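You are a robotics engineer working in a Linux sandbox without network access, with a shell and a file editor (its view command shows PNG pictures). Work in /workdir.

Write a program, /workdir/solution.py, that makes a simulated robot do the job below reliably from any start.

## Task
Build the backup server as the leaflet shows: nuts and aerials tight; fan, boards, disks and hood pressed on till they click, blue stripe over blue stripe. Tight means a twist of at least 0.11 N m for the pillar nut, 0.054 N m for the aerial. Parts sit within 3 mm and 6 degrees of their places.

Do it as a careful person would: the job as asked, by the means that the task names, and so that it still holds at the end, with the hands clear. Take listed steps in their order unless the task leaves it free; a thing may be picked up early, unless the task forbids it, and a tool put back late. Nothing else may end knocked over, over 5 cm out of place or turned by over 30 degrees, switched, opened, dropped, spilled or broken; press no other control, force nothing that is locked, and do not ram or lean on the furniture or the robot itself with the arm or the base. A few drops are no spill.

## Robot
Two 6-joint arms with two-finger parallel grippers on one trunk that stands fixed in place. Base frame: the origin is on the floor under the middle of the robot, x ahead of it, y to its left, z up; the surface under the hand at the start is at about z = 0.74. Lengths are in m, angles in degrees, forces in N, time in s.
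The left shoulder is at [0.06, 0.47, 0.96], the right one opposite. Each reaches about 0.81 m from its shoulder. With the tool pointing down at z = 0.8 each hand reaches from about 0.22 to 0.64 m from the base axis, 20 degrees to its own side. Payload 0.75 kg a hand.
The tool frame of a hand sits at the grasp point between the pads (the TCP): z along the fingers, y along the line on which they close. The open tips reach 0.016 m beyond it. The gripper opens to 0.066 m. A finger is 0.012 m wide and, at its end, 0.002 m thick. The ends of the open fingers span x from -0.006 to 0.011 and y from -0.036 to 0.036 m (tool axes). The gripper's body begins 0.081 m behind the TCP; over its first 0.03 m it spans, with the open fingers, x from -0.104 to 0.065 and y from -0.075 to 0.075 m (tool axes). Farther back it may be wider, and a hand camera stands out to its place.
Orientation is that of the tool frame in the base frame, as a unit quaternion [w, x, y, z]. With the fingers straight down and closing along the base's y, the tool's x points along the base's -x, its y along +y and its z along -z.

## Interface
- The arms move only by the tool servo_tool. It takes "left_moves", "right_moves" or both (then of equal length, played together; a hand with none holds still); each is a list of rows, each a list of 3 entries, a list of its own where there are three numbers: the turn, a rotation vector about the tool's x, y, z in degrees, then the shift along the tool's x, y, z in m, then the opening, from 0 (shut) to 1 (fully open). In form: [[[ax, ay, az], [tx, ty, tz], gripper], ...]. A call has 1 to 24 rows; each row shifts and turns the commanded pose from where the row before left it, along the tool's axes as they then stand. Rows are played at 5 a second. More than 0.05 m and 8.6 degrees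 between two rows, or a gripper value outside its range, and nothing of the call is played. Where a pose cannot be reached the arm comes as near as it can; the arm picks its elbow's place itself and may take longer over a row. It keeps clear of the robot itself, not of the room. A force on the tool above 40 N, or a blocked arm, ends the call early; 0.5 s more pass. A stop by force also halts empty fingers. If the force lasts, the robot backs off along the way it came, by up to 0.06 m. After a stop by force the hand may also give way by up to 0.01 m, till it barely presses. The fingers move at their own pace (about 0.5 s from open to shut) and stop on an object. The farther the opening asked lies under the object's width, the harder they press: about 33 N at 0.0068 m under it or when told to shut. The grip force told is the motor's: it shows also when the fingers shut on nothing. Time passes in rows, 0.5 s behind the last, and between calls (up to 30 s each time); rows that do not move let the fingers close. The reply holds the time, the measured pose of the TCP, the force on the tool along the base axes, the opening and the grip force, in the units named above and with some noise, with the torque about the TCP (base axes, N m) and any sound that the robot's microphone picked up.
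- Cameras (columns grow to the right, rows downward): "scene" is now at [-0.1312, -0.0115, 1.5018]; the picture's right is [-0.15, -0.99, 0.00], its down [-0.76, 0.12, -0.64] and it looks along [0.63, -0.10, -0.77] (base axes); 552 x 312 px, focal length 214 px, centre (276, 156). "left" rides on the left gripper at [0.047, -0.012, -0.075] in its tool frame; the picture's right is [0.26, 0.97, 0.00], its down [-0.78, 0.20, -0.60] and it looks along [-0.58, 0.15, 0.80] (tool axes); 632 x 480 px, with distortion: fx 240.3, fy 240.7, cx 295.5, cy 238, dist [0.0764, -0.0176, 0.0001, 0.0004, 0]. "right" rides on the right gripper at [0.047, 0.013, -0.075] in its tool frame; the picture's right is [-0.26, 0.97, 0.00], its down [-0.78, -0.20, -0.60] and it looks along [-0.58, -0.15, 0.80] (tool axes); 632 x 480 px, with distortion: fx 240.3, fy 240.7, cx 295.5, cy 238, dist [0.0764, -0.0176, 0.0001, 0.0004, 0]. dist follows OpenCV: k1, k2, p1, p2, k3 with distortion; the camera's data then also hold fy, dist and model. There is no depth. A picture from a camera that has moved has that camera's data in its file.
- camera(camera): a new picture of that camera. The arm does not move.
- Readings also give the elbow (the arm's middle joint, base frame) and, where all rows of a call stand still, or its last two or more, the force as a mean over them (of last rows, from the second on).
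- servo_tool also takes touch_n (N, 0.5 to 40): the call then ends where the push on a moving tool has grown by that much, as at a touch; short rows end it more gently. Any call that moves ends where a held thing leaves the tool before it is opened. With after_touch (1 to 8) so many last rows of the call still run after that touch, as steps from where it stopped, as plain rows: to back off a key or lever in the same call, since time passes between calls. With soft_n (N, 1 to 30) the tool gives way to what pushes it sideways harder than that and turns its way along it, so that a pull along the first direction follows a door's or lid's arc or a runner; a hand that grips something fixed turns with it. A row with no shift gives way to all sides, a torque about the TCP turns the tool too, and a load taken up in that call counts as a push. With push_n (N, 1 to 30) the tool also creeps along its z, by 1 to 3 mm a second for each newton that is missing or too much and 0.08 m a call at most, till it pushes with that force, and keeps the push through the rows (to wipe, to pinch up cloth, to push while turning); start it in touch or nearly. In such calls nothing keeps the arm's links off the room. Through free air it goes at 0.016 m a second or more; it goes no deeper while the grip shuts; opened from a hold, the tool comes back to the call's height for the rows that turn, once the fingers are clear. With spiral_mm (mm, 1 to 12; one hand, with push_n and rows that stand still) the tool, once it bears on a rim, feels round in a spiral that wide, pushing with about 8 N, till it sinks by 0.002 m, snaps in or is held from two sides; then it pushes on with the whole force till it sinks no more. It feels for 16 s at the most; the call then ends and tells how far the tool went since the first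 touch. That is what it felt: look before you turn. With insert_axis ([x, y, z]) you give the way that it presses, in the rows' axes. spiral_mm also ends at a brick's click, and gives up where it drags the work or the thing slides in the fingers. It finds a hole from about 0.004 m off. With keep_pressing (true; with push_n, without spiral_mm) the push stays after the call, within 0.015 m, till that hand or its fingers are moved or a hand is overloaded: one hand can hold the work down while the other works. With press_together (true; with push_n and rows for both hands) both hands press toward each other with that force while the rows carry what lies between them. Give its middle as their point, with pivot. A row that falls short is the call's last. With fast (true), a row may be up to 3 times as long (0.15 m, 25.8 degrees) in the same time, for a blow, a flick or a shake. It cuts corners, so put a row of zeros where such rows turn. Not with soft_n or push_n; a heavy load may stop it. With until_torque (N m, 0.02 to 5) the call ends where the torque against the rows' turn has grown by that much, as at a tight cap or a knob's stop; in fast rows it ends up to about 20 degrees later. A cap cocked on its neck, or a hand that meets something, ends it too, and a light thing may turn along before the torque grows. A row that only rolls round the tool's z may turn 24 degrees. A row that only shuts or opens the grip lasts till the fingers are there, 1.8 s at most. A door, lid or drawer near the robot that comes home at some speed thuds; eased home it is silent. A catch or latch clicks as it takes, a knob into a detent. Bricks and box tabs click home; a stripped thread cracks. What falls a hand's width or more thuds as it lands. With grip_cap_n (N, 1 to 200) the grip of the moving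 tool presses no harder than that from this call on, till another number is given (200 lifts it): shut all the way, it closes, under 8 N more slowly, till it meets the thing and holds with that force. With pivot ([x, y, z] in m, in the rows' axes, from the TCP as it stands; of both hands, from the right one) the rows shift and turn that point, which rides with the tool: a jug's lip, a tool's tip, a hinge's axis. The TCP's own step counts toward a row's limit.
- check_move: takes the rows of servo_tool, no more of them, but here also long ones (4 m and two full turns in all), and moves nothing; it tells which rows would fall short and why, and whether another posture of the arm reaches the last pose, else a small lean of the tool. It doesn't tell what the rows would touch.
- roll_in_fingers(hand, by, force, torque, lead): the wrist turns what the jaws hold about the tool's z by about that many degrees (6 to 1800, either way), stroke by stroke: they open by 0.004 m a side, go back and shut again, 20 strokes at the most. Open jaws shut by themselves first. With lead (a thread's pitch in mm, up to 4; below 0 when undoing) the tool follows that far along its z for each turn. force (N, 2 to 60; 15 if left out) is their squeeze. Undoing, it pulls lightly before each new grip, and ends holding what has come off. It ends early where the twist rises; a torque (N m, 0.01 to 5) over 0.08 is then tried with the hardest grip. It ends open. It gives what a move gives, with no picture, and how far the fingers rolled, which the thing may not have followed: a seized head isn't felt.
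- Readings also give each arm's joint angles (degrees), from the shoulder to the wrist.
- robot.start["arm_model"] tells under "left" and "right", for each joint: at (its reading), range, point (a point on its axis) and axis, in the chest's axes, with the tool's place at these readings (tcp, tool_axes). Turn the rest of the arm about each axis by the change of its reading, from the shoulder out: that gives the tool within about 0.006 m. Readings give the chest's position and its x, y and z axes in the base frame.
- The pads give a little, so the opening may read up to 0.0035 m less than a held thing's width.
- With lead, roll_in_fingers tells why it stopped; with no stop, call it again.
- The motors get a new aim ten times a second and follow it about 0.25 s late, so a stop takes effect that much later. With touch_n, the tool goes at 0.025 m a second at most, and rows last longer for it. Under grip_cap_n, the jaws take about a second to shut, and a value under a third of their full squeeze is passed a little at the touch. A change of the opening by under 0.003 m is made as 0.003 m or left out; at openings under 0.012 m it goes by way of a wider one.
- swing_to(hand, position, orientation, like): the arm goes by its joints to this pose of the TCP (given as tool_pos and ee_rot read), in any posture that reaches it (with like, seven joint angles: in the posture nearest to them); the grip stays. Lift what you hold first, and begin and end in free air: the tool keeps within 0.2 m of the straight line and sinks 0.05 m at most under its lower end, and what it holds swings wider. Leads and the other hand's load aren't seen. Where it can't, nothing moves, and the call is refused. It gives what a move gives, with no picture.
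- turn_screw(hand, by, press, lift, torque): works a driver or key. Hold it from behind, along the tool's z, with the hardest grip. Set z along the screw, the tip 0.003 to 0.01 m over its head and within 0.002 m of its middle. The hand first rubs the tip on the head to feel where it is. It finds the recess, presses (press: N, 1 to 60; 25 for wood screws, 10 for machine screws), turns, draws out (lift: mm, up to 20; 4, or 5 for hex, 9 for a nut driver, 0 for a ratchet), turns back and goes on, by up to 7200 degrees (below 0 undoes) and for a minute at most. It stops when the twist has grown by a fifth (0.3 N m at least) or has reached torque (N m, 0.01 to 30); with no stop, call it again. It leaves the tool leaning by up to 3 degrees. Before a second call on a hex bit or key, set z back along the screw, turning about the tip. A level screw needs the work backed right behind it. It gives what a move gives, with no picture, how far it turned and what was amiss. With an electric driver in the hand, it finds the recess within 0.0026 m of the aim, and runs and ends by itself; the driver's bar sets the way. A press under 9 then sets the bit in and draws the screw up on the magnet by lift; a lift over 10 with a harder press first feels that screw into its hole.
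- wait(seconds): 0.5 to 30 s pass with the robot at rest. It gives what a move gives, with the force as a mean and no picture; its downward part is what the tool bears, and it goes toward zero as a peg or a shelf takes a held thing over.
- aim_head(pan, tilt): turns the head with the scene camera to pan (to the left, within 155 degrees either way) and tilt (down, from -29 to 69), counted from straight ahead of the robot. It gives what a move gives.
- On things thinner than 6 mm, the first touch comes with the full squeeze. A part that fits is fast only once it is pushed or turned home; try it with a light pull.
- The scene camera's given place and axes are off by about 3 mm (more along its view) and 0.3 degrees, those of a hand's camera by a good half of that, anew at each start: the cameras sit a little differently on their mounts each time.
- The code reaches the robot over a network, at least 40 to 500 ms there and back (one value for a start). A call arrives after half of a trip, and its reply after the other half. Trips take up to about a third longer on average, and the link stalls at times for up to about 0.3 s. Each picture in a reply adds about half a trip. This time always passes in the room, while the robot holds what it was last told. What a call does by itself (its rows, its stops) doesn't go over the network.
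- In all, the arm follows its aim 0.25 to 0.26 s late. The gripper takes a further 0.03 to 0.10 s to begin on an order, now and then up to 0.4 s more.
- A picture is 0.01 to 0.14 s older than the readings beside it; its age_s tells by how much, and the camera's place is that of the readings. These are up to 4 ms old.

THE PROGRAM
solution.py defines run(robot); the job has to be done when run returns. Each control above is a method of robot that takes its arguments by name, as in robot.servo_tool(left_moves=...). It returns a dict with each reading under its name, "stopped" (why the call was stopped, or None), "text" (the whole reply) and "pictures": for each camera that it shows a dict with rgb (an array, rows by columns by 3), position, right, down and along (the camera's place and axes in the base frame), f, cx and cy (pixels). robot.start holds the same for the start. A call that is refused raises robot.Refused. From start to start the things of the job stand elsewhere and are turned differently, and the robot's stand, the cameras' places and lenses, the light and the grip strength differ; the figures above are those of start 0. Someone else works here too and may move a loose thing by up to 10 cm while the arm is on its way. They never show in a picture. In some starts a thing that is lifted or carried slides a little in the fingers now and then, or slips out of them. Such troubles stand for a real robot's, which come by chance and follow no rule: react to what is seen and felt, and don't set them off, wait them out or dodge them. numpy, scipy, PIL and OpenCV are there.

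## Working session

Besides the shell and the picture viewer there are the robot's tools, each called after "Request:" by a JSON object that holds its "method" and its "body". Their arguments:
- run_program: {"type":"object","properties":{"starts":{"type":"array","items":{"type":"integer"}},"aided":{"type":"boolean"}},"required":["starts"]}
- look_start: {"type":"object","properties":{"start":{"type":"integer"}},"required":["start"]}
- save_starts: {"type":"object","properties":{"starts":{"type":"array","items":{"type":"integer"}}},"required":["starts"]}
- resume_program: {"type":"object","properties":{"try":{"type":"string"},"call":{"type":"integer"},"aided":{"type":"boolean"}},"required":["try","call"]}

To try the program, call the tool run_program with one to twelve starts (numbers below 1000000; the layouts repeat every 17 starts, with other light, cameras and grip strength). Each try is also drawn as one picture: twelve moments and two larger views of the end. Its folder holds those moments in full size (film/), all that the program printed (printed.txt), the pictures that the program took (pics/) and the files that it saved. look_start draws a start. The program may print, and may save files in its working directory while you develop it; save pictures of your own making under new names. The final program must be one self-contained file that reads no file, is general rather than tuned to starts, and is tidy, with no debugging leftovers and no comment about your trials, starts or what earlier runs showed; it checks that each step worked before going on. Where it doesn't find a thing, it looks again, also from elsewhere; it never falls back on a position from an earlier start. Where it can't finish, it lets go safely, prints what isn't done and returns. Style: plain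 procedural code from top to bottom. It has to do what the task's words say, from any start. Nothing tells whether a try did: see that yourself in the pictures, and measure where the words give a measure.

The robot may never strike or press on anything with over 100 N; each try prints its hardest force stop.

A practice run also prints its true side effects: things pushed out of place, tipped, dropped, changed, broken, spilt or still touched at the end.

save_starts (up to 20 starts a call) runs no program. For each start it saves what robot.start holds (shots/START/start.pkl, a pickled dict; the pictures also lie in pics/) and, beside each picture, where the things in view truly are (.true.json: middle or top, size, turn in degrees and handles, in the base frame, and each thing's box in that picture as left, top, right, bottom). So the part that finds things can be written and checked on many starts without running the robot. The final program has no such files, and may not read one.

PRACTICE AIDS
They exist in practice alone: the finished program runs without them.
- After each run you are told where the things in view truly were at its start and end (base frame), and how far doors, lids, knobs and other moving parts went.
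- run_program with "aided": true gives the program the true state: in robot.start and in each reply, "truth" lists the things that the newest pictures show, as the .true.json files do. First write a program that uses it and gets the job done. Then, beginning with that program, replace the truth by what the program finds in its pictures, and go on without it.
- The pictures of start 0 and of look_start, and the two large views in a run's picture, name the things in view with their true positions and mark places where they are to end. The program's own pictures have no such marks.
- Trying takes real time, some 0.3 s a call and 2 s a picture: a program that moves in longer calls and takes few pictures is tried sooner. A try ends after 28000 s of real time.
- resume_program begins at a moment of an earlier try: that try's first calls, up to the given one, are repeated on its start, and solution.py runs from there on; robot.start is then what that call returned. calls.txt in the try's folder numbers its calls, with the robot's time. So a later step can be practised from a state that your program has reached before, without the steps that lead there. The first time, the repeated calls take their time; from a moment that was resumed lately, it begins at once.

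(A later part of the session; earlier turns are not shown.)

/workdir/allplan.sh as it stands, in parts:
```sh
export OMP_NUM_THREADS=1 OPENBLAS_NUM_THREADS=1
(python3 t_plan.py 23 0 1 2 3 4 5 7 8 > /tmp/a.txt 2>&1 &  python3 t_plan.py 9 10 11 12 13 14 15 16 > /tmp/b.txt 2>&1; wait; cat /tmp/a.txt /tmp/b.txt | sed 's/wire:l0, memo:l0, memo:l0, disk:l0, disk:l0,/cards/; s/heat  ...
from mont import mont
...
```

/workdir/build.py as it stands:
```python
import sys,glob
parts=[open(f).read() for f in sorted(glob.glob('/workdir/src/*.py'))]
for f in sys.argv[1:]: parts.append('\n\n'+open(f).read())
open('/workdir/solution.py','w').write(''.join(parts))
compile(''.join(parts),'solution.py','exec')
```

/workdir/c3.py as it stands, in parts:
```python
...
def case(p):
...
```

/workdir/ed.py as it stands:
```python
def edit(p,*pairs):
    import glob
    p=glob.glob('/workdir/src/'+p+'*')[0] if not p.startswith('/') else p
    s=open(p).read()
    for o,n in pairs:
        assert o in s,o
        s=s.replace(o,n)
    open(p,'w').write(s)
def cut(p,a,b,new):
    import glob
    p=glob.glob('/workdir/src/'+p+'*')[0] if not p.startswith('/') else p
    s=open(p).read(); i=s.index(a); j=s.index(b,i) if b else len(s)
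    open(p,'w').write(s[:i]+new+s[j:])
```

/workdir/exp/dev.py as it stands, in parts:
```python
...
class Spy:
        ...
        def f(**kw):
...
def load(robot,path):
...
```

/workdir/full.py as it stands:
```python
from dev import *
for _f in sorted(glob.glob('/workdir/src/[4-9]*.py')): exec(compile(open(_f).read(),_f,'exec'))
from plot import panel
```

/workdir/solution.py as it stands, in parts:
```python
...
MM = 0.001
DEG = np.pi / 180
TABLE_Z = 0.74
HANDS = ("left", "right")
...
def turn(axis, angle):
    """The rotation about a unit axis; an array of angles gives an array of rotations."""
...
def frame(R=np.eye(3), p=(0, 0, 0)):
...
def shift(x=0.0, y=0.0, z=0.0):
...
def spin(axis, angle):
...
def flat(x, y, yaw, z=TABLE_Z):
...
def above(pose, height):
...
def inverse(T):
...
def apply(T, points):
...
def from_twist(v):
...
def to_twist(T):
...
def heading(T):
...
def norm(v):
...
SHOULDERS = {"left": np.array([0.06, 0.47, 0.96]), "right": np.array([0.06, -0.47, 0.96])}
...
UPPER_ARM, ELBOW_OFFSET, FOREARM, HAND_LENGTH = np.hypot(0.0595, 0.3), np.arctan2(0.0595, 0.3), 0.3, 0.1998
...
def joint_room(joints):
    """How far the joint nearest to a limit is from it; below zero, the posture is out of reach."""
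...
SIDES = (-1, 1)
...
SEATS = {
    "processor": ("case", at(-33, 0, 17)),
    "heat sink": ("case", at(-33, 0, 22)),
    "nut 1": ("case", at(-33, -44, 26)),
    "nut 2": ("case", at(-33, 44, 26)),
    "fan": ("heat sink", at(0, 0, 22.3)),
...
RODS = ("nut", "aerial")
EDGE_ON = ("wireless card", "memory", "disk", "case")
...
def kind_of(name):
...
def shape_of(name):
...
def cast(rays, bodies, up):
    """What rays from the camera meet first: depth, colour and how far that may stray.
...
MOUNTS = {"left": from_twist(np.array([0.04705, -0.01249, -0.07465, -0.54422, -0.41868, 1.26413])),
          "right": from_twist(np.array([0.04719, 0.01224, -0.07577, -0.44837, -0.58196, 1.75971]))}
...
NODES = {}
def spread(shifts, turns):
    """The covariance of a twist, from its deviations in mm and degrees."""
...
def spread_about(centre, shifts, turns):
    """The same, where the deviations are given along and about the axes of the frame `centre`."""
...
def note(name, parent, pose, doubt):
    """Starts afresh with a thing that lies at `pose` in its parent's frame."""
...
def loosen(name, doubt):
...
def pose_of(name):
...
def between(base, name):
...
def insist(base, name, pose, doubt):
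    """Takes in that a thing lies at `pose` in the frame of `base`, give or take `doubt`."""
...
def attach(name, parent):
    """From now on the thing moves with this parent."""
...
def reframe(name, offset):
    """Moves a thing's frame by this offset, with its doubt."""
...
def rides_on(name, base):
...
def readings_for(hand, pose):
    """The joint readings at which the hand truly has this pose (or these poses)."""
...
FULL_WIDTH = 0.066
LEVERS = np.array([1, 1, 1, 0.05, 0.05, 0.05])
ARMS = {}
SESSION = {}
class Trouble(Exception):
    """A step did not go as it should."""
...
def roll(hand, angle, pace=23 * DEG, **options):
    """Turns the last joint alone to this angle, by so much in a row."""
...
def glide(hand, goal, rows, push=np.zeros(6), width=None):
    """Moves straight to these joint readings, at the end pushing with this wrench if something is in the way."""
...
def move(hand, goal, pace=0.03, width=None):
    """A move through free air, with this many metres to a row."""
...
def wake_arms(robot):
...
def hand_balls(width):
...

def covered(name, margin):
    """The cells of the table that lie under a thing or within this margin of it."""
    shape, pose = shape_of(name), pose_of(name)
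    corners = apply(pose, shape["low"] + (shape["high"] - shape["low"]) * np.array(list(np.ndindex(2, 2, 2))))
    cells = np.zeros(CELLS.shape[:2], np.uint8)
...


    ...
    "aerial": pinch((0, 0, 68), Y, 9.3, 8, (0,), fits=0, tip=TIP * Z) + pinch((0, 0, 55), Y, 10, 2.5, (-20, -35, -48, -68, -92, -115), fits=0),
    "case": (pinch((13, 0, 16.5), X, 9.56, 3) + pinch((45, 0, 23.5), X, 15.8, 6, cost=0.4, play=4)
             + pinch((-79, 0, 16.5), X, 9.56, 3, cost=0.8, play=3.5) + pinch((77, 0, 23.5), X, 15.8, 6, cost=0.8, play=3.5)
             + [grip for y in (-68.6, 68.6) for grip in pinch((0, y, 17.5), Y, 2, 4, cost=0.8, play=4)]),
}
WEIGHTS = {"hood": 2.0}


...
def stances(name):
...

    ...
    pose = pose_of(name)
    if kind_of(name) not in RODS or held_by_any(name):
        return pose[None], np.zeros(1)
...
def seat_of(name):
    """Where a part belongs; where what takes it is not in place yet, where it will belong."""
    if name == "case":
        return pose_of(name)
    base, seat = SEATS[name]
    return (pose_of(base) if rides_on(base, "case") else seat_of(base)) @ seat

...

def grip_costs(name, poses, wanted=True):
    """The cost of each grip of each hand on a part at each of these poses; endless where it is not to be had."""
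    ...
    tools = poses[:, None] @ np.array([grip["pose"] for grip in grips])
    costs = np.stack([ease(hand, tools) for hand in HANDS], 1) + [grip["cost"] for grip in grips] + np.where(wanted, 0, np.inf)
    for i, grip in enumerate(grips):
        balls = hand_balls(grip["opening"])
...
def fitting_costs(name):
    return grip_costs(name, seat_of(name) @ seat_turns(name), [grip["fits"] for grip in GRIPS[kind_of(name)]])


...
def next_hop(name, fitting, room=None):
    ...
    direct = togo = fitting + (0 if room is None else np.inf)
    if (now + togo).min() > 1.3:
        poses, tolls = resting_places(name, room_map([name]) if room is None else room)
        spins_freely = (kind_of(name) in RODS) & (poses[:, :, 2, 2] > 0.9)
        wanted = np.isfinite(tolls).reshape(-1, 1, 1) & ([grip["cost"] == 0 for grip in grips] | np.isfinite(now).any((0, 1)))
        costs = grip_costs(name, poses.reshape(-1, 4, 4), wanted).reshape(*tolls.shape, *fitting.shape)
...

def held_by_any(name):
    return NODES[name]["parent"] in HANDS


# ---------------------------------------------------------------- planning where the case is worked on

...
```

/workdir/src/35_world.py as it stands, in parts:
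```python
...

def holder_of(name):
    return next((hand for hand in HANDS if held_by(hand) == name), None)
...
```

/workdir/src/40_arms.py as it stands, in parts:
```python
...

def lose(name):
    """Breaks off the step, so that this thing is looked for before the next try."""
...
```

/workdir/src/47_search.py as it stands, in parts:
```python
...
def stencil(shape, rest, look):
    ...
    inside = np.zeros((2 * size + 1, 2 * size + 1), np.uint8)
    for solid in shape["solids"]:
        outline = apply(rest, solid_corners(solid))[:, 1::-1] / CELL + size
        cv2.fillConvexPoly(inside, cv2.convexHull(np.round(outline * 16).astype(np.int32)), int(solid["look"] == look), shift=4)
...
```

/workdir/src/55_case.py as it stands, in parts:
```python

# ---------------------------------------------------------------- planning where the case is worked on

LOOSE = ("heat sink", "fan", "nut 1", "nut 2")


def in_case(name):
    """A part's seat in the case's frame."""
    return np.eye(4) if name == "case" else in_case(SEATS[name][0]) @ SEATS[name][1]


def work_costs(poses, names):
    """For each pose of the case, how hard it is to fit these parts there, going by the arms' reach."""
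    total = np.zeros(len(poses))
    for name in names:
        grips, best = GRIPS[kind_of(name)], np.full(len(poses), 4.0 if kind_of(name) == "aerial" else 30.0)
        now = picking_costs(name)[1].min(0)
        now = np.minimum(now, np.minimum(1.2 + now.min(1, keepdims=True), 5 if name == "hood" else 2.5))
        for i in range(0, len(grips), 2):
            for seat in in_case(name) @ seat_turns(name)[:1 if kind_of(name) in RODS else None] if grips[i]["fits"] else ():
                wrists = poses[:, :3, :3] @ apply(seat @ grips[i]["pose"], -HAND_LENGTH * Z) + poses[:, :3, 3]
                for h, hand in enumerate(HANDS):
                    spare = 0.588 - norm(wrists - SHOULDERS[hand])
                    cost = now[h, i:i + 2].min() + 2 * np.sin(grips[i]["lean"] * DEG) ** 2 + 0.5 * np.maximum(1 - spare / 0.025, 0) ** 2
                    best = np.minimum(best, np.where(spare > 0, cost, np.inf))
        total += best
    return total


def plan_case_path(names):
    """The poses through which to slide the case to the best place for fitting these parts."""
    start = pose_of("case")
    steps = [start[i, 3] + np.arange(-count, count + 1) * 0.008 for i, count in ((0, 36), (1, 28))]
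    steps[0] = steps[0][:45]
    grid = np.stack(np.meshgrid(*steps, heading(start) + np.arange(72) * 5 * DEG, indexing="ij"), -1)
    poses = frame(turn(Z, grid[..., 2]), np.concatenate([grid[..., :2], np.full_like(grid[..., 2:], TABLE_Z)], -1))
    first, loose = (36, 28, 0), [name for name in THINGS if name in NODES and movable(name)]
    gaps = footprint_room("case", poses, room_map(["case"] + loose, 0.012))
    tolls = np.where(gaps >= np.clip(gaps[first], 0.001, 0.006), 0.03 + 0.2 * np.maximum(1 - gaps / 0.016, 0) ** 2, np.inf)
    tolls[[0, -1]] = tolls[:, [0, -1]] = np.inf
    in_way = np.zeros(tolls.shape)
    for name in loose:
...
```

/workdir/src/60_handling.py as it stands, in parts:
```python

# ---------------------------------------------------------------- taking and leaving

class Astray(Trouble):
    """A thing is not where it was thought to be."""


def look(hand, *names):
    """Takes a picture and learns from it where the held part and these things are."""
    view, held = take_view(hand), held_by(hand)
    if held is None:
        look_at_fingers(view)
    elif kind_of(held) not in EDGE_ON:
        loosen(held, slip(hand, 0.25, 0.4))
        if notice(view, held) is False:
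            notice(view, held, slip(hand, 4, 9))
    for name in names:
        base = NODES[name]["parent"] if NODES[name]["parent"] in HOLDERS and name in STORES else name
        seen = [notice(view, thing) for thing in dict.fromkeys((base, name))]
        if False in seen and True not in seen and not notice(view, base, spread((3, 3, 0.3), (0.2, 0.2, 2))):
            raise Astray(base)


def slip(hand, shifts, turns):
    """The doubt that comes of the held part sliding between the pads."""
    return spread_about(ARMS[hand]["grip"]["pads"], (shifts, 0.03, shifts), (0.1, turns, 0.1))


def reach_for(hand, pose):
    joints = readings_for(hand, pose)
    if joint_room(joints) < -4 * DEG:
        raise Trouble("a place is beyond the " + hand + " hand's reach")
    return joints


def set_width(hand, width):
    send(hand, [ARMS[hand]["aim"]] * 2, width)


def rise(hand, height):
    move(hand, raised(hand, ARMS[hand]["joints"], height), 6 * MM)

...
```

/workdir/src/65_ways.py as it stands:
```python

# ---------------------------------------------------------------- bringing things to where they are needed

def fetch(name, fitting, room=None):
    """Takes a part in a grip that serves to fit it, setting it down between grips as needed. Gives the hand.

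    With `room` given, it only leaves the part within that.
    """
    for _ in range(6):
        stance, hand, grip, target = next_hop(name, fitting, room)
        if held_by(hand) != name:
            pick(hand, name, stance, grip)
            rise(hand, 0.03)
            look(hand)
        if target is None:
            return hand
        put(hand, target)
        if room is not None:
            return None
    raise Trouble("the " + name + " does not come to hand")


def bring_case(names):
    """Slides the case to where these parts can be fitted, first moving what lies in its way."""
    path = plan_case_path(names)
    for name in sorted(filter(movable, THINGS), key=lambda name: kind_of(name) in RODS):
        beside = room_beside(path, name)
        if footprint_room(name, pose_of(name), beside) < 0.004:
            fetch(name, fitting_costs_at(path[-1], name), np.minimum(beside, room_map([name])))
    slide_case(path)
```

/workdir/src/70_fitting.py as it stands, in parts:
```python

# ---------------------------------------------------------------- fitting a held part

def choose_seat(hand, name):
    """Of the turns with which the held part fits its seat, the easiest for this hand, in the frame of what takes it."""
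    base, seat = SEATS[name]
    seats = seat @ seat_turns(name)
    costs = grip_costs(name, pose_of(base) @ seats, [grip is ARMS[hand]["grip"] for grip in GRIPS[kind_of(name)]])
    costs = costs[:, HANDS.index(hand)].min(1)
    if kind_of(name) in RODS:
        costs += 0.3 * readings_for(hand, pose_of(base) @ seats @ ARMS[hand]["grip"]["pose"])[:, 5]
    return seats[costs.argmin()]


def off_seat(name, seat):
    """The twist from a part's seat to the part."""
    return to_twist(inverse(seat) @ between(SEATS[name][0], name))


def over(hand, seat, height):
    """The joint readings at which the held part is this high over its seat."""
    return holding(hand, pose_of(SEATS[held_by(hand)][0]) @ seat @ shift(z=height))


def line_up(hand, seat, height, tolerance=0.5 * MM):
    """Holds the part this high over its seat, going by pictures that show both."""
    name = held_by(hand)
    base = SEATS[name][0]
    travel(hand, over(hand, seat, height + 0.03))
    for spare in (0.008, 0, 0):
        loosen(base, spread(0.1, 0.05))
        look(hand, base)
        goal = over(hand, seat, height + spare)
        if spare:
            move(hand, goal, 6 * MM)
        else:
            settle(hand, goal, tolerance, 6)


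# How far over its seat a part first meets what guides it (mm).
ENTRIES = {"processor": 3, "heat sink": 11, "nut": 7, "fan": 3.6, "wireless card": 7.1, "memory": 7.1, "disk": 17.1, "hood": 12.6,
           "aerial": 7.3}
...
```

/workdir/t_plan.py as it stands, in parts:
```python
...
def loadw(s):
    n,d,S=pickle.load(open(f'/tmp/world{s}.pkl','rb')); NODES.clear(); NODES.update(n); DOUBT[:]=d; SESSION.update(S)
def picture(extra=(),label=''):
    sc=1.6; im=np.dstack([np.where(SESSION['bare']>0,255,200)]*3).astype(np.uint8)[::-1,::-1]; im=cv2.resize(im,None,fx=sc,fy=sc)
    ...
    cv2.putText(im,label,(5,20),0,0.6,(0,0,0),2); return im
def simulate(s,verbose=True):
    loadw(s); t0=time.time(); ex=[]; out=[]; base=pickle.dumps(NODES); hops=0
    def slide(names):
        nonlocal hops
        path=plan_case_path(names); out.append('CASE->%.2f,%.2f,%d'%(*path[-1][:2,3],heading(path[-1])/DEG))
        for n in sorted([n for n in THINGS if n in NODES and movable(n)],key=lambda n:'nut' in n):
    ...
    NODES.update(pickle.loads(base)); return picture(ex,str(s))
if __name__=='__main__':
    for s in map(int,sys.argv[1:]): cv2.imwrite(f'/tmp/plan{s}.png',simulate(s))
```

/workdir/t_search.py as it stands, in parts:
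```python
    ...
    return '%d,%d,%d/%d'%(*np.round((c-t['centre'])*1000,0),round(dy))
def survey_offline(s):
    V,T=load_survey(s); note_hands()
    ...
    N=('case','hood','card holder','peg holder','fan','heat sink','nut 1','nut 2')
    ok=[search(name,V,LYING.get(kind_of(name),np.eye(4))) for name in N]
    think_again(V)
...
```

```bash
cd /workdir; cat > /tmp/e2.py <<'E'
from ed import *
edit('50_grips',('''

def held_by_any(name):
    return NODES[name]["parent"] in HANDS
''',''),('held_by_any(name)','holder_of(name)'),
('''    "case": (pinch((13, 0, 16.5), X, 9.56, 3) + pinch((45, 0, 23.5), X, 15.8, 6, cost=0.4, play=4)
             + pinch((-79, 0, 16.5), X, 9.56, 3, cost=0.8, play=3.5) + pinch((77, 0, 23.5), X, 15.8, 6, cost=0.8, play=3.5)
             + [grip for y in (-68.6, 68.6) for grip in pinch((0, y, 17.5), Y, 2, 4, cost=0.8, play=4)]),
}
WEIGHTS = {"hood": 2.0}
''','''    "case": (pinch((45, 0, 21.5), X, 15.8, 7, play=4) + pinch((13, 0, 16.5), X, 9.56, 3, cost=0.3)
             + pinch((77, 0, 21.5), X, 15.8, 7, cost=0.5, play=3.5) + pinch((-79, 0, 16.5), X, 9.56, 3, cost=0.9, play=3.5)
             + [grip for y in (-68.6, 68.6) for grip in pinch((0, y, 17.5), Y, 2, 4, cost=0.9, play=4)]
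             + pinch((0, 0, 104.7), Y, 14, 8)),
}
WEIGHTS = {"hood": 2.0}
# How far over its seat a part has to be held before it goes down (mm).
HEADROOM = {"hood": 60, "disk": 22}
'''),
('''    costs = np.stack([ease(hand, tools) for hand in HANDS], 1) + [grip["cost"] for grip in grips] + np.where(wanted, 0, np.inf)
''','''    costs = np.stack([np.maximum(ease(hand, tools), ease(hand, above(tools, headroom * MM))) for hand in HANDS], 1)
    costs += [grip["cost"] for grip in grips] + np.where(wanted, 0, np.inf)
'''),('def grip_costs(name, poses, wanted=True):','def grip_costs(name, poses, wanted=True, headroom=10):'),
('''    return grip_costs(name, seat_of(name) @ seat_turns(name), [grip["fits"] for grip in GRIPS[kind_of(name)]])
''','''    kind = kind_of(name)
    return grip_costs(name, seat_of(name) @ seat_turns(name), [grip["fits"] for grip in GRIPS[kind]], HEADROOM.get(kind, 10))
'''),
('''    if (now + togo).min() > 1.3:
''','''    if (now + togo).min() > 1.3 and kind_of(name) not in EDGE_ON:
'''),
('''([grip["cost"] == 0 for grip in grips] | np.isfinite''','''([grip["cost"] == 0 or grip["fits"] for grip in grips] | np.isfinite'''),
('''return (pose_of(base) if rides_on(base, "case") else seat_of(base)) @ seat''','''return (pose_of(base) if base == "case" or in_place(base) else seat_of(base)) @ seat'''),
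('''    if name == "case":
        return pose_of(name)
    base, seat''','''    base, seat'''),
)
open('/workdir/src/55_case.py','w').write('''

# ---------------------------------------------------------------- planning where the case is worked on

# What it costs to change the grip on a part by setting it down, and to slide the case once more.
HOP_TOLLS = {"aerial": 2.5, "hood": 5, "wireless card": 30, "memory": 30, "disk": 30}
SLIDE_TOLL = 0.8


def in_case(name):
    """A part's seat in the case's frame."""
    return np.eye(4) if name == "case" else in_case(SEATS[name][0]) @ SEATS[name][1]


def work_costs(poses, names):
    """For each pose of the case, how hard it is to fit these parts there, going by the arms' reach.

    The aerials count for little as long as the hood is off, as the closed case is easy to slide.
    """
    total = np.zeros(len(poses))
    for name in names:
        kind = kind_of(name)
        grips, best = GRIPS[kind], np.full(len(poses), SLIDE_TOLL if kind == "aerial" and not in_place("hood") else 30.0)
        now = picking_costs(name)[1].min(0)
        toll = HOP_TOLLS.get(kind, 1.2)
        now = np.minimum(now, np.minimum(toll + now.min(1, keepdims=True), toll + 1.3))
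        for i in range(0, len(grips), 2):
            for seat in in_case(name) @ seat_turns(name)[:1 if kind in RODS else None] if grips[i]["fits"] else ():
                wrist = apply(above(seat, HEADROOM.get(kind, 10) * MM) @ grips[i]["pose"], -HAND_LENGTH * Z)
                for h, hand in enumerate(HANDS):
                    spare = 0.588 - norm(poses[:, :3, :3] @ wrist + poses[:, :3, 3] - SHOULDERS[hand])
                    cost = now[h, i:i + 2].min() + 2 * np.sin(grips[i]["lean"] * DEG) ** 2 + 0.5 * np.maximum(1 - spare / 0.025, 0) ** 2
                    best = np.minimum(best, np.where(spare > 0, cost, np.inf))
        total += best
    return total


def movable_parts():
    """The small parts that lie loose on the table and are not hard to pick up."""
    return [name for name in SEATS if name not in LARGE and NODES[name]["parent"] is None and picking_costs(name)[1].min() < 1.5]


def plan_case_path(names, stay_toll=-SLIDE_TOLL):
    """The poses through which to slide the case to the best place for fitting these parts."""
    start, first, loose = pose_of("case"), (36, 28, 0), movable_parts()
    grid = np.stack(np.meshgrid(start[0, 3] + np.arange(-36, 17) * 0.008, start[1, 3] + np.arange(-28, 29) * 0.008,
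                                heading(start) + np.arange(72) * 5 * DEG, indexing="ij"), -1)
    poses = frame(turn(Z, grid[..., 2]), np.concatenate([grid[..., :2], np.full_like(grid[..., 2:], TABLE_Z)], -1))
    gaps = footprint_room("case", poses, room_map(["case"] + loose + list(HANDS), 0.012))
    tolls = np.where(gaps >= min(gaps[first], 0.006), 0.03 + 0.2 * np.maximum(1 - gaps / 0.016, 0) ** 2, np.inf)
    tolls[[0, -1]] = tolls[:, [0, -1]] = np.inf
    in_way, free = np.zeros(tolls.shape), np.isfinite(tolls)
    for name in loose:
        in_way[free] += footprint_room("case", poses[free], np.where(covered(name, 0.016), 0.0, 1.0)) == 0
    tolls += 0.02 * in_way
    spent, before = np.full(tolls.shape, np.inf), None
    spent[first] = 0
    moves = [(axis, way) for axis in range(3) for way in SIDES]
    while not np.array_equal(spent, before):
        before = spent
        for axis, way in moves:
            spent = np.minimum(spent, np.roll(spent, way, axis) + tolls * (1.5 if axis == 2 else 1))
    open_nodes = np.argwhere(np.isfinite(spent))
    index = tuple(open_nodes.T)
    scores = spent[index] + 0.7 * in_way[index] + 10 * tolls[index] + work_costs(poses[index], names)
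    scores += np.where(spent[index] == 0, stay_toll, max(stay_toll, 0) * (spent[index] < 0.1))
    path = [open_nodes[scores.argmin()]]
    while spent[tuple(path[0])] > 0:
        around = [(path[0] + way * np.eye(3, dtype=int)[axis]) % spent.shape for axis, way in moves]
        path.insert(0, min(around, key=lambda node: spent[tuple(node)]))
    path = grid[tuple(np.array(path).T)]
    path[:, 2] = np.unwrap(path[:, 2])
    for _ in range(6):
        path[1:-1] = (path[:-2] + 2 * path[1:-1] + path[2:]) / 4
    return np.array([flat(*node) for node in path])


def room_beside(path):
    """For each cell of the table, how far it is from the way of the case."""
    swept = np.any([covered("case", 0, pose) for pose in path], axis=0)
    return cv2.distanceTransform((~swept).astype(np.uint8), cv2.DIST_L2, 5) * CELL


def fitting_costs_at(case, name):
    """The costs of fitting a part once the case stands at this pose."""
    here, NODES["case"]["pose"] = NODES["case"]["pose"], case
    costs = fitting_costs(name)
    NODES["case"]["pose"] = here
    return costs


def case_grip_costs(path):
    """The cost of each grip of each hand on the case along this path; endless where a fitted part is in the way."""
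    grips, closed = GRIPS["case"], in_place("hood")
    free = [(grip["pads"][2, 3] > 0.1) == closed
            and clearance(pose_of("case") @ grip["pose"], hand_balls(grip["opening"]), table=False) > -1.5 * MM for grip in grips]
    costs = grip_costs("case", path, free) + [np.sin(grip["lean"] * DEG) ** 2 for grip in grips]
    return costs + np.array([[np.inf if held_by(hand) else 0] for hand in HANDS])
''')
edit('47_search',('''def covered(name, margin):''','''def covered(name, margin, pose=None):'''),('''    shape, pose = shape_of(name), pose_of(name)
    corners = apply(pose, shape["low"] + (shape''','''    shape, pose = shape_of(name), pose_of(name) if pose is None else pose
    corners = apply(pose, shape["low"] + (shape'''))
open('/workdir/src/60_handling.py','w').write('''

# ---------------------------------------------------------------- taking and leaving

def reach_for(hand, pose):
    joints = readings_for(hand, pose)
    if joint_room(joints) < -4 * DEG:
        raise Trouble("a place is beyond the " + hand + " hand's reach")
    return joints


def holding(hand, pose):
    """The joint readings at which the held part has this pose."""
    return reach_for(hand, pose @ inverse(NODES[held_by(hand)]["pose"]))


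def close_on(hand, name, grip):
    """Shuts the fingers, and breaks off if what they meet is not as wide as this grip should be."""
    set_width(hand, 0)
    if not max(0.2 * grip["width"], grip["width"] - 4.5 * MM) < ARMS[hand]["width"] < grip["width"] + 2.5 * MM:
        set_width(hand, max(grip["opening"], ARMS[hand]["width"] + 6 * MM))
        grip["cost"] += 0.3
        lose(root_of(name) if name == "case" else name)


def pick(hand, name, stance, grip):
    """Closes the hand on a thing."""
    offset = inverse(pose_of(name)) @ stance
    tool = offset @ grip["pose"]
    park(other(hand))
    set_width(hand, grip["opening"])
    travel(hand, raised(hand, reach_for(hand, pose_of(name) @ tool), 0.05))
    loosen(root_of(name), creep(0.5, 0.3))
    look_round(look(hand, name), root_of(name))
    move(hand, [raised(hand, reach_for(hand, pose_of(name) @ tool), 0.02)], 8 * MM)
    look(hand, name)
    goal = reach_for(hand, pose_of(name) @ tool)
    move(hand, [goal], 6 * MM)
    settle(hand, goal, 0.9 * MM if kind_of(name) in RODS else 1.3 * MM)
    close_on(hand, name, grip)
    reframe(name, offset)
    attach(name, hand)
    loosen(name, spread_about(grip["pads"], (0.7, 1.5, 0.7), 2.0))
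    insist(hand, name, inverse(grip["pose"]), spread_about(grip["pads"], (30, 0.15, 30), (0.5, 60, 0.5)))
    ARMS[hand].update(grip=grip, load=WEIGHTS.get(name, 0.0))
    SESSION["taken"].add(name)
    SESSION["dim"].discard(name)


def on_table(name, shifts):
    """Takes in that a thing stands flat on the table."""
    pose = pose_of(name)
    insist(None, name, flat(pose[0, 3], pose[1, 3], heading(pose)), spread((300, 300, shifts), (0.1, 0.1, 300)))


def let_go(hand, parent):
    """Opens the hand and leaves the part with this parent."""
    relax(hand)
    attach(held_by(hand), parent)
    ARMS[hand]["load"] = 0.0
    set_width(hand, ARMS[hand]["grip"]["opening"])


def put(hand, target):
    """Sets the held part down on the table."""
    name = held_by(hand)
    travel(hand, raised(hand, holding(hand, target), 0.03))
    look_round(look(hand))
    goal = holding(hand, above(target, 4 * MM))
    move(hand, [goal], 6 * MM)
    settle(hand, goal, 1.5 * MM)
    glide(hand, holding(hand, above(target, -2 * MM)), 6)
    let_go(hand, None)
    loosen(name, spread(1.5, 3))
    if target[2, 2] > 0.99:
        on_table(name, 0.3)
    rise(hand, 0.04)
    look(hand, name)


def release_case(hand):
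    let_go(hand, None)
    loosen("case", spread(1.0, 1.5))
    on_table("case", 0.2)
    rise(hand, 0.05)
    look(hand, "case")


def slide_case(path):
    """Draws the case along these poses, as far as one hold allows. Gives the rest of the path."""
    gain = np.arange(len(path))[:, None, None] - 6 * np.maximum.accumulate(case_grip_costs(path), 0)
    if not np.isfinite(gain[1:].max()):
        raise Trouble("the case is out of reach")
    last, h, g = np.unravel_index(gain[1:].argmax(), gain[1:].shape)
    hand, grip, ahead = HANDS[h], GRIPS["case"][g], np.zeros(6)
    pick(hand, "case", pose_of("case"), grip)
    for step in list(range(4, last, 4)) + [last + 1] * 2:
        glide(hand, readings_for(hand, above(path[step], -1 * MM) @ from_twist(ahead) @ grip["pose"]), 7)
        loosen("case", spread_about(grip["pads"], 1.5, 2.5))
        look(hand, "case")
        on_table("case", 2.0)
        lag = to_twist(inverse(pose_of("case")) @ path[step]) * (1, 1, 0, 0, 0, 1)
        ahead = np.clip(ahead + 0.6 * lag, -SLIDE_LEAD, SLIDE_LEAD)
        if (np.abs(lag) > 2 * SLIDE_LEAD).any():
            grip["cost"] += 0.3
            release_case(hand)
            return None
    release_case(hand)
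    return path[last + 1:]
'''.replace('''def reach_for''','''# The case trails the hand that draws it, so the hand goes ahead by up to this twist.
SLIDE_LEAD = np.r_[np.full(3, 8 * MM), np.full(3, 5 * DEG)]


def reach_for''').replace('lose(root_of(name) if name == "case" else name)','lose(name)'))
open('/workdir/src/65_ways.py','w').write('''

# ---------------------------------------------------------------- bringing things to where they are needed

def hop(name, fitting, room=None):
    """Takes a part and, unless that grip serves to fit it, sets it down where a better one is to be had."""
    stance, hand, grip, target = next_hop(name, fitting, room)
    if held_by(hand) != name:
        pick(hand, name, stance, grip)
        rise(hand, 0.03)
        look(hand)
    if target is not None:
        put(hand, target)


def set_down(name):
    hop(name, fitting_costs(name), room_map([name]))


def askew(hand):
    """True if the held part has slid so far between the pads that it needs a new grip."""
    name, grip = held_by(hand), ARMS[hand]["grip"]
    off = to_twist(inverse(grip["pads"]) @ grip["pose"] @ NODES[name]["pose"] @ grip["pads"])
    shifts, turns = (2.5 * MM, 4 * DEG) if kind_of(name) in RODS else (6 * MM, 10 * DEG)
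    return name != "hood" and kind_of(name) not in EDGE_ON and (abs(off[0]) > shifts or abs(off[4]) > turns)


def fetch(name):
    """Takes a part in a grip that serves to fit it. Gives the hand."""
    for hand in HANDS:
        if held_by(hand) not in (None, name):
            set_down(held_by(hand))
    for _ in range(7):
        hop(name, fitting_costs(name))
        hand = holder_of(name)
        if hand and askew(hand):
            set_down(name)
        elif hand:
            return hand
    raise Trouble("the " + name + " does not come to hand")


def clear_way(path):
    """Moves the parts that lie in the way of the case."""
    beside, now = room_beside(path), room_beside(path[:1])
    held = [name for name in map(held_by, HANDS) if name and name != "hood" and kind_of(name) not in EDGE_ON]
    for name in held + sorted(movable_parts(), key=lambda name: kind_of(name) in RODS):
        gap, start = (footprint_room(name, pose_of(name), room) for room in (beside, now))
        if name in held or gap < min(0.012, start - 0.002):
            hop(name, fitting_costs_at(path[-1], name), np.minimum(beside - 0.008, room_map([name])))


def bring_case(names, stay_toll=-SLIDE_TOLL):
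    """Slides the case to where these parts can be fitted."""
    for _ in range(5):
        path = plan_case_path(names, stay_toll)
        if len(path) > 1:
            clear_way(path)
        while path is not None and len(path) > 1:
            path = slide_case(path)
        if path is not None:
            return
        stay_toll = -SLIDE_TOLL
    raise Trouble("the case does not slide")
''')
open('/workdir/src/70_fitting.py','w').write('''

# ---------------------------------------------------------------- fitting a held part

# How far over its seat a part first meets what guides it (mm), the parts that click home, and the twists that are tight.
ENTRIES = {"processor": 3, "heat sink": 11, "nut": 7, "fan": 3.6, "wireless card": 7.1, "memory": 7.1, "disk": 17.1,
           "hood": 12.6, "aerial": 6}
CLICKING = ("fan", "wireless card", "memory", "disk", "hood")
TIGHT = {"nut": 0.11, "aerial": 0.054}
STROKE = 155 * DEG


def choose_seat(hand, name):
    """Of the turns with which the held part fits its seat, the easiest for this hand, in the frame of what takes it."""
    base, seat = SEATS[name]
    seats = seat @ seat_turns(name)
    costs = grip_costs(name, pose_of(base) @ seats, [grip is ARMS[hand]["grip"] for grip in GRIPS[kind_of(name)]])
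    costs = costs[:, HANDS.index(hand)].min(1)
    if kind_of(name) in RODS:
        costs += 0.3 * readings_for(hand, pose_of(base) @ seats @ ARMS[hand]["grip"]["pose"])[:, 5]
    return seats[costs.argmin()]


def off_seat(name, seat):
    """The twist from a part's seat to the part."""
    return to_twist(inverse(seat) @ between(SEATS[name][0], name))


def over(hand, seat, height):
    """The joint readings at which the held part is this high over its seat."""
    return holding(hand, pose_of(SEATS[held_by(hand)][0]) @ seat @ shift(z=height))


def line_up(hand, seat, height):
    """Holds the part this high over its seat, going by pictures that show both."""
    base = SEATS[held_by(hand)][0]
    travel(hand, raised(hand, over(hand, seat, height), 0.03))
    loosen("case", creep(0.5, 0.3))
    look(hand, base)
    move(hand, [over(hand, seat, height + 3 * MM)], 6 * MM)
    look(hand, base)
    settle(hand, over(hand, seat, height), 1.0 * MM)


def side_view(hand):
    """The joint readings at which the other hand's camera best sees the held part from the side, or None."""
    name, watcher = held_by(hand), other(hand)
    points = apply(pose_of(name), balls_of(name)[:, :3])
    points = points[points[:, 2] < points[:, 2].min() + 0.035]
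    eyes = np.array([frame(p=points.mean(0)) @ bearing @ spin(Y, dip * DEG) @ shift(z=-distance) @ twirl @ spin(X, -20 * DEG)
                     for bearing in spins(18) for dip in (118, 130) for distance in (0.2, 0.25, 0.3) for twirl in spins(8)])
    tools = eyes @ inverse(MOUNTS[watcher])
    joints, balls = readings_for(watcher, tools), hand_balls(FULL_WIDTH)
    holder = apply(pose_of(hand), hand_balls(ARMS[hand]["width"])[:, :3])
    aside = (tools[:, 1, 3] - pose_of(hand)[1, 3]) * np.sign(SHOULDERS[watcher][1])
    best, most = None, 0
    for i in np.flatnonzero((joint_room(joints) > 6 * DEG) & (aside > 0.05) & (tools[:, 2, 2] < -0.25)):
        gap = norm(apply(tools[i], balls[::3, None, :3]) - holder[::3]).min()
        if gap > 0.06 and clearance(tools[i], balls, [watcher]) > 0.02:
            eye = inverse(eyes[i])
            seen = apply(eye, points)
            bodies = [(shape, eye @ pose) for shape, pose in bodies_before(watcher, name)]
            clear = (cast(seen / seen[:, 2:], bodies, eye[:3, 2])[0] > seen[:, 2]).mean()
            worth = clear * (0.4 + abs(eyes[i, :3, 2] @ pose_of(hand)[:3, 1])) * (2 - tools[i, 2, 2]) / norm(seen.mean(0))
            best, most = (joints[i], worth) if worth > most else (best, most)
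    return best


def watch(hand):
    """Learns from the other hand's camera how the held part stands to its seat."""
    name, watcher, joints = held_by(hand), other(hand), side_view(hand)
    if joints is not None:
        set_width(watcher, FULL_WIDTH)
        travel(watcher, joints)
        loosen("case", creep(1, 0.5))
        view = look(watcher, SEATS[name][0])
        notice(view, name, slip(hand, 3, 6))
        park(watcher)


def push_down(hand, seat, height, force, rows=3):
    """Brings the held part to this height over its seat, pushing straight down with this force. Gives where it got to."""
    name = held_by(hand)
    lever = pose_of(name)[:3, 3] - pose_of(hand)[:3, 3]
    glide(hand, over(hand, seat, height), rows, np.r_[-force * Z, np.cross(lever, -force * Z)])
    return off_seat(name, seat)


def follow_down(hand, seat):
    """Lets a part that has found its guide slide down it. True if it comes near its seat."""
    name = held_by(hand)
    for force in (3, 3, 3, 5, 8):
        height = off_seat(name, seat)[2]
        if height > 2.5 * MM:
            push_down(hand, seat, max(height - 5 * MM, 0), force)
    return off_seat(name, seat)[2] < 3.8 * MM or clicked()


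def enter(hand, seat):
    """Touches the part down lightly, each time a little elsewhere, till it goes in. Gives the seat as it was felt."""
    name = held_by(hand)
    kind, entry, correction = kind_of(name), ENTRIES[kind_of(name)] * MM, np.zeros(6)
    line_up(hand, seat, entry + 3 * MM)
    SESSION["heard"] = ""
    for attempt in range(12):
        if attempt % 4 == 2 and (kind in EDGE_ON + ("hood",) or attempt > 4):
            watch(hand)
        elif attempt % 4 == 2:
            loosen("case", creep(1, 0.5))
            look(hand, SEATS[name][0])
        aim = seat @ shift(*turn(Z, 2.4 * attempt) @ X * (0.2 * MM * attempt * (attempt % 4 != 2)))
        off = push_down(hand, aim @ from_twist(correction), entry - 3 * MM, 2, 5) + correction
        felt = aim @ shift(*off[:2])
        if off[2] < entry - 1.3 * MM and (kind in RODS or follow_down(hand, felt)):
            return felt
        correction -= 0.4 * np.clip(off, -3 * MM, 3 * MM) * (1, 1, 0, 0, 0, 0)
        glide(hand, over(hand, seat, entry + 3 * MM), 4)
    raise Trouble("the " + name + " does not go in")


def clicked():
    return "snap" in SESSION["heard"] or "click" in SESSION["heard"]


def press_home(hand, seat, felt):
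    """Pushes the held part home and lets it go."""
    name = held_by(hand)
    base, clicks = SEATS[name][0], kind_of(name) in CLICKING
    for force in (9, 14, 19, 24, 29, 33) if clicks else (5,):
        if not clicked():
            height = push_down(hand, felt, 0, force)[2]
    if not clicked() and height > 2.5 * MM:
        raise Trouble("the " + name + " does not go down")
    let_go(hand, base)
    note(name, base, seat, spread(0.3, 0.3))
    rise(hand, 0.03)
    view = look(hand, base)
    if clicks and not clicked():
        raise Trouble("the " + name + " has not clicked")
    if not clicks and notice(view, name, spread(1.5, 2)) and norm(off_seat(name, seat) * LEVERS) > 4 * MM:
        attach(name, None)
        raise Trouble("the " + name + " is off its seat")
    note(name, base, seat, spread(0.3, 0.3))


def twist_on(hand):
    """The torque against a roll to the right, as the motors tell it."""
    return -ARMS[hand]["torque"] @ pose_of(hand)[:3, 2]


def steady_twist(hand):
    """The mean twist over some small further steps."""
    twists = []
    for _ in range(4):
        roll(hand, ARMS[hand]["aim"][5] + 3 * DEG)
        twists.append(twist_on(hand))
    return np.mean(twists)


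def take_again(hand, name):
    """Opens the hand, turns it back and closes it on a rod that stands on its stud. Gives the wrist's own friction."""
    grip = ARMS[hand]["grip"]
    roll(hand, -STROKE, grip["opening"])
    friction = -twist_on(hand)
    loosen("case", creep(1, 1))
    look(hand, SEATS[name][0])
    goals = readings_for(hand, pose_of(name) @ spins(72) @ grip["pose"] @ shift(-0.7 * MM))
    settle(hand, goals[np.abs(goals[:, 5] + STROKE).argmin()], 1.0 * MM)
    close_on(hand, name, grip)
    return friction


def screw_home(hand, seat):
    """Turns the held rod down its thread, stroke by stroke, till the pads slip on it with a twist that is tight."""
    name = held_by(hand)
    base, tight = SEATS[name][0], TIGHT[kind_of(name)]
    roll(hand, STROKE)
    relax(hand)
    note(name, base, seat @ shift(z=1.5 * MM), spread(0.1, 0.1))
    frictions, twists = [0.06], []
    for _ in range(14):
        frictions.append(take_again(hand, name))
        for end in (-0.35, 0.3, 0.92):
            roll(hand, end * STROKE)
            if twist_on(hand) - np.mean(frictions) > 0.5 * tight + 0.025:
                twists.append(steady_twist(hand) - np.mean(frictions))
            if sum(twist > tight + 0.01 for twist in twists) > 1 or sum(twist > 0.8 * tight + 0.01 for twist in twists) > 3:
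                relax(hand)
                set_width(hand, ARMS[hand]["grip"]["opening"])
                note(name, base, seat, spread(0.1, 0.1))
                rise(hand, 0.04)
                return
    raise Trouble("the " + name + " does not get tight")


def take_in_place(name):
    """Grips a part that is on its seat but not yet fast. Gives the hand."""
    poses = stances(name)[0]
    costs = grip_costs(name, poses, [grip["fits"] for grip in GRIPS[kind_of(name)]])
    if not np.isfinite(costs.min()):
        raise Trouble("the " + name + " is out of reach")
    stance, h, g = np.unravel_index(costs.argmin(), costs.shape)
    pick(HANDS[h], name, poses[stance], GRIPS[kind_of(name)][g])
    return HANDS[h]


def fit(name):
    if in_place(name):
        hand = take_in_place(name)
        seat = felt = between(SEATS[name][0], name)
    else:
        hand = fetch(name)
        seat = choose_seat(hand, name)
        felt = enter(hand, seat)
    if kind_of(name) in RODS:
        screw_home(hand, seat)
    else:
        press_home(hand, seat, felt)
''')
open('/workdir/src/80_job.py','w').write('''

# ---------------------------------------------------------------- the job

def step_back():
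    """After a step has gone wrong: frees the hands of what is fixed and lifts them clear."""
    for hand in HANDS:
        if held_by(hand) == "case":
            release_case(hand)
        if not held_by(hand) and ARMS[hand]["opening"] == 0:
            set_width(hand, ARMS[hand]["width"] + 0.01)
        if clearance(pose_of(hand), moving_balls(hand), [hand]) < 0.015:
            rise(hand, 0.04)


def build_in(name):
    """Fits one part, trying anew when something goes wrong. True if it is home."""
    names = list(SEATS)[list(SEATS).index(name):]
    setbacks = 0
    for attempt in range(10):
        try:
            if attempt:
                step_back()
            for lost in sorted(SESSION["astray"]):
                find(lost)
            if setbacks % 3 == 2:
                bring_case([name] + names, 3)
            elif not in_place(name) and (name == "processor" or work_costs(pose_of("case")[None], [name])[0] > 2.5):
                bring_case(names)
            fit(name)
            return True
        except (Trouble, SESSION["robot"].Refused) as trouble:
            print("Setback with the " + name + ":", trouble)
            setbacks += not SESSION["astray"]
    return False


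def lower_and_open(hand):
    """Lets go of a part where it is, as low as it will go."""
    for _ in range(30):
        if clearance(pose_of(hand), moving_balls(hand), [hand]) > 6 * MM:
            glide(hand, raised(hand, ARMS[hand]["joints"], -8 * MM), 2)
    let_go(hand, None)
    rise(hand, 0.05)


def withdraw():
    """Leaves the hands empty and clear of the work."""
    for hand in HANDS:
        for step in (step_back, lambda: held_by(hand) and set_down(held_by(hand)),
                     lambda: held_by(hand) and lower_and_open(hand), lambda: park(hand)):
            try:
                step()
            except (Trouble, SESSION["robot"].Refused) as trouble:
                print("Setback in withdrawing:", trouble)


def run(robot):
    wake_arms(robot)
    undone = list(SEATS)
    try:
        first_survey()
        for name in SEATS:
            if build_in(name):
                undone.remove(name)
            elif not in_place(name):
                break
    except (Trouble, robot.Refused) as trouble:
        print("Cannot begin:", trouble)
    withdraw()
    print("Not done: " + ", ".join(undone) if undone else "The server is built.")
''')
E
PYTHONPATH=. python3 /tmp/e2.py; python3 build.py; python3 -m pyflakes solution.py 2>&1 | head
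```

```text
python3.13: No module named pyflakes
```

```bash
cd /workdir; cat > /tmp/e3.py <<'E'
from ed import *
edit('55_case',('gaps >= min(gaps[first], 0.006)','gaps >= np.clip(gaps[first], 0.001, 0.006)'),('10 * tolls[index]','10 * np.minimum(tolls[index], 0.25)'))
edit('60_handling',('''        grip["cost"] += 0.3
        lose(name)
''','''        grip["cost"] += 0.3
        if kind_of(name) in RODS and in_place(name):
            del NODES[name]
        lose(name)
'''))
E
PYTHONPATH=. python3 /tmp/e3.py
cat > mock.py <<'E'
from full import *
import time, copy
exec(open('t_plan.py').read().split("def picture")[1].split("def simulate")[0].join(["def picture",""]))
GRIP0={k:[g['cost'] for g in v] for k,v in GRIPS.items()}
ST={}
def lead(h,j,w): return np.zeros(6)
def yielding(h,j,w): ST['force']=-w[2]; return np.zeros(6)
def hold_still(h): pass
def ctx():
    import inspect
    return '/'.join(f.function for f in inspect.stack()[2:7][::-1] if f.function not in('send','move','glide','g'))
def play(hand,rows,aim):
    ST['calls']+=(len(rows)+23)//24; ST['rows']+=len(rows); a=ARMS[hand]; T=tool_pose(hand,a['aim']); P=[]
    for r in rows: T=T@from_twist(np.r_[r[1],np.array(r[0])*DEG]); P.append(T)
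    Q=joints_for(hand,np.array(P)); Q[:,5]=np.clip(Q[:,5],-3.2,3.2); room=joint_room(Q).min()
    if room<-3*DEG: ST['warn'].append('limit %.0f j%d %s %s'%(room/DEG,np.minimum(Q-JOINT_LOW,JOINT_HIGH-Q).min(0).argmin()+1,ST['name'],ctx()))
    if a['opening']>0: a['width']=a['opening']*FULL_WIDTH
    c=ctx(); free=any(w in c for w in('travel','park'))
    gap=clearance(true_poses(hand,Q),moving_balls(hand) if free else hand_balls(a['width']),[hand]+([ST.get('pick')] if a['opening']==0 and not held_by(hand) else []))
    if gap.min()<-1.5*MM and not(free and gap[0]<0): ST['warn'].append('gap %.1f %s %s'%(gap.min()/MM,ST['name'],c))
    a['aim']=aim; a['joints']=aim.copy(); stand_at(hand,a['joints'])
    if ST.pop('force',0)>13: SESSION['heard']='snap'
def close_on(h,n,g): ST['pick']=n; ARMS[h]['width']=g['width']-1.2*MM; set_width(h,0); ST['grips']+=1
def look(h,*n): ST['calls']+=1; ST['looks']+=1
def look_round(*a): pass
def notice(*a,**k): return None
def twist_on(h): return 0.06*np.sign(ARMS[h]['joints'][5]+2.6) if ST['grips']<8 else 0.25*np.sign(ARMS[h]['joints'][5]+2.6)*(ARMS[h]['opening']==0)
def first_survey(): pass
def wake_arms(r): pass
def print(*a,**k): ST['out'].append('{'+' '.join(map(str,a))+'}')
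_pick,_put,_slide,_fit,_enter=pick,put,slide_case,fit,enter
def pick(h,n,s,g):
    ST['out'].append('%s:%s%d%s'%(n[:4],h[0],g['lean'],'@%d'%(g['pads'][0,3]*1000) if n=='case' else '')); _pick(h,n,s,g)
def put(h,T): ST['ex'].append((held_by(h),T,(255,0,255))); ST['out'].append('v'); _put(h,T)
def slide_case(p):
    r=_slide(p); T=pose_of('case'); ST['ex'].append(('case',T,(0,160,0))); ST['out'].append('->%.2f,%.2f,%d'%(*T[:2,3],heading(T)/DEG)); return r
def fit(n): ST['name']=n; _fit(n)
def enter(h,s):
    ST['grips']=0; r=_enter(h,s)
    if WATCH and kind_of(held_by(h)) in EDGE_ON+('hood',):
        glide(h,over(h,s,(ENTRIES[kind_of(held_by(h))]+3)*MM),3); ST['out'].append('W' if side_view(h) is not None else 'NOWATCH'); watch(h)
    return r
WATCH=os.environ.get('WATCH')
class R: Refused=KeyboardInterrupt
def loadw(s):
    n,d,S=pickle.load(open(f'/tmp/world{s}.pkl','rb')); NODES.clear(); NODES.update(n); DOUBT[:]=d; SESSION.update(S,robot=R,heard='',astray=set(),dim=set(),taken=set())
    for k,v in GRIPS.items():
        for g,c in zip(v,GRIP0[k]): g['cost']=c
    for h in HANDS:
        q=joints_for(h,frame(DOWN,(0.28,SHOULDERS[h][1],1.04))); ARMS[h]=dict(opening=1.0,load=0.0,slack=np.zeros((2,6)),joints=q,aim=q,width=0.066); stand_at(h,q)
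def simulate(s):
    loadw(s); base=pickle.dumps(NODES); ST.update(calls=0,rows=0,looks=0,warn=[],out=[],ex=[],name='',grips=0); t0=time.time()
    run(R)
    sys.stdout.write('%d %s | calls %d rows %d est %.0fs cpu %.0f\n'%(s,' '.join(ST['out']).replace('wire:l0 memo:l0 memo:l0 disk:l0 disk:l0','cards').replace('{The server is built.}','OK'),ST['calls'],ST['rows'],ST['calls']*0.8+ST['rows']*0.2,time.time()-t0))
    for w in list(dict.fromkeys(ST['warn']))[:6]: sys.stdout.write('      '+w+'\n')
    sys.stdout.flush(); NODES.clear(); NODES.update(pickle.loads(base)); return picture(ST['ex'],str(s))
if __name__=='__main__':
    for s in map(int,sys.argv[1:]): cv2.imwrite(f'/tmp/plan{s}.png',simulate(s))
E
sed -i 's/^def survey_offline(s):/def survey_offline(s):\n    SESSION.update(taken=set()); [ARMS.setdefault(h,dict(width=0.066)) for h in HANDS]/; s/search(name,V,LYING.get(kind_of(name),np.eye(4)))/search(name,V,rests_of(name)[:1])/' t_search.py
export OMP_NUM_THREADS=1 OPENBLAS_NUM_THREADS=1; (python3 t_search.py 3 11 2 2>&1 &  WATCH=1 python3 mock.py 11 2>&1; wait)
```

```text
Traceback (most recent call last):
  File "/workdir/mock.py", line 58, in <module>
    for s in map(int,sys.argv[1:]): cv2.imwrite(f'/tmp/plan{s}.png',simulate(s))
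                                                                    ~~~~~~~~^^^
  File "/workdir/mock.py", line 53, in simulate
    run(R)
    ~~~^^^
  File "/workdir/src/80_job.py", line 59, in run
    wake_arms(robot)
    ~~~~~~~~~^^^^^^^
  File "/workdir/src/40_arms.py", line 182, in wake_arms
    take_readings(robot.start)
                  ^^^^^^^^^^^
AttributeError: type object 'R' has no attribute 'start'
Traceback (most recent call last):
  File "/workdir/t_search.py", line 18, in <module>
    t0=time.time(); V,T,N,ok=survey_offline(s)
                             ~~~~~~~~~~~~~~^^^
  File "/workdir/t_search.py", line 12, in survey_offline
    ok=[search(name,V,rests_of(name)[:1]) for name in N]
        ~~~~~~^^^^^^^^^^^^^^^^^^^^^^^^^^^
  File "/workdir/src/47_search.py", line 155, in search
    trials = [trial for rest in rests for trial in trial_places(name, views, rest) if trial[0] > 0.36]
                                                   ~~~~~~~~~~~~^^^^^^^^^^^^^^^^^^^
  File "/workdir/src/47_search.py", line 134, in trial_places
    for places in likely_places(name, views, rest, 3):
                  ~~~~~~~~~~~~~^^^^^^^^^^^^^^^^^^^^^^
  File "/workdir/src/47_search.py", line 83, in likely_places
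    kernel = stencil(shape_of(name), rest, look)
  File "/workdir/src/47_search.py", line 69, in stencil
    outer = cv2.fillConvexPoly(inside.copy(), cv2.convexHull(cv2.findNonZero(inside)), 1)
                                              ~~~~~~~~~~~~~~^^^^^^^^^^^^^^^^^^^^^^^^^
cv2.error: OpenCV(4.12.0) /io/opencv/modules/imgproc/src/convhull.cpp:143: error: (-215:Assertion failed) total >= 0 && (depth == CV_32F || depth == CV_32S) in function 'convexHull'
```

```bash
cd /workdir; cat > /tmp/e3.py <<'E'
from ed import *
edit('47_search',('''    for solid in shape["solids"]:
        outline =''','''    for solid in [solid for solid in shape["solids"] if solid["look"] == look or solid["seen"] == 1]:
        outline ='''))
edit('/workdir/mock.py',('from full import *\n','''exec(open('/workdir/dev.py').read())
for _f in sorted(glob.glob('/workdir/src/[4-9]*.py')): exec(compile(open(_f).read(),_f,'exec'))
'''))
E
PYTHONPATH=. python3 /tmp/e3.py; export OMP_NUM_THREADS=1 OPENBLAS_NUM_THREADS=1; (python3 t_search.py 3 11 2 2>&1 &  WATCH=1 python3 mock.py 11 2>&1; wait)
```

```text
3 case:1,3,0/1 hood:1,2,0/1 card:-1,3,0/0 peg :0,1,0/1 fan:2,1,0/0 heat:1,2,0/0 nut :0,2,0/-1 nut :2,1,0/1 11
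11 case:3,-4,0/0 hood:2,-4,0/0 card:4,-3,0/0 peg :2,-2,0/0 fan:3,-3,0/0 heat:4,-3,0/0 nut :4,-2,0/-1 nut :4,-2,0/-1 11
2 case:1,1,0/0 hood:1,1,0/0 card:0,2,0/0 peg :-1,0,0/0 fan:1,2,0/0 heat:0,2,0/0 nut :0,1,0/0 nut :0,2,0/0 8
11 heat:l0 v fan:l0 v case:r24@77 ->0.38,0.04,-121 proc:l-8 heat:l0 nut :l-67 v nut :l0 nut :l-52 v nut :l0 fan:l0 wire:l0 W memo:l0 W memo:l0 W disk:l0 W disk:l0 W hood:r16 W case:l0@0 ->0.38,0.02,148 aeri:r0 aeri:r0 OK | calls 711 rows 4049 est 1379s cpu 66
```

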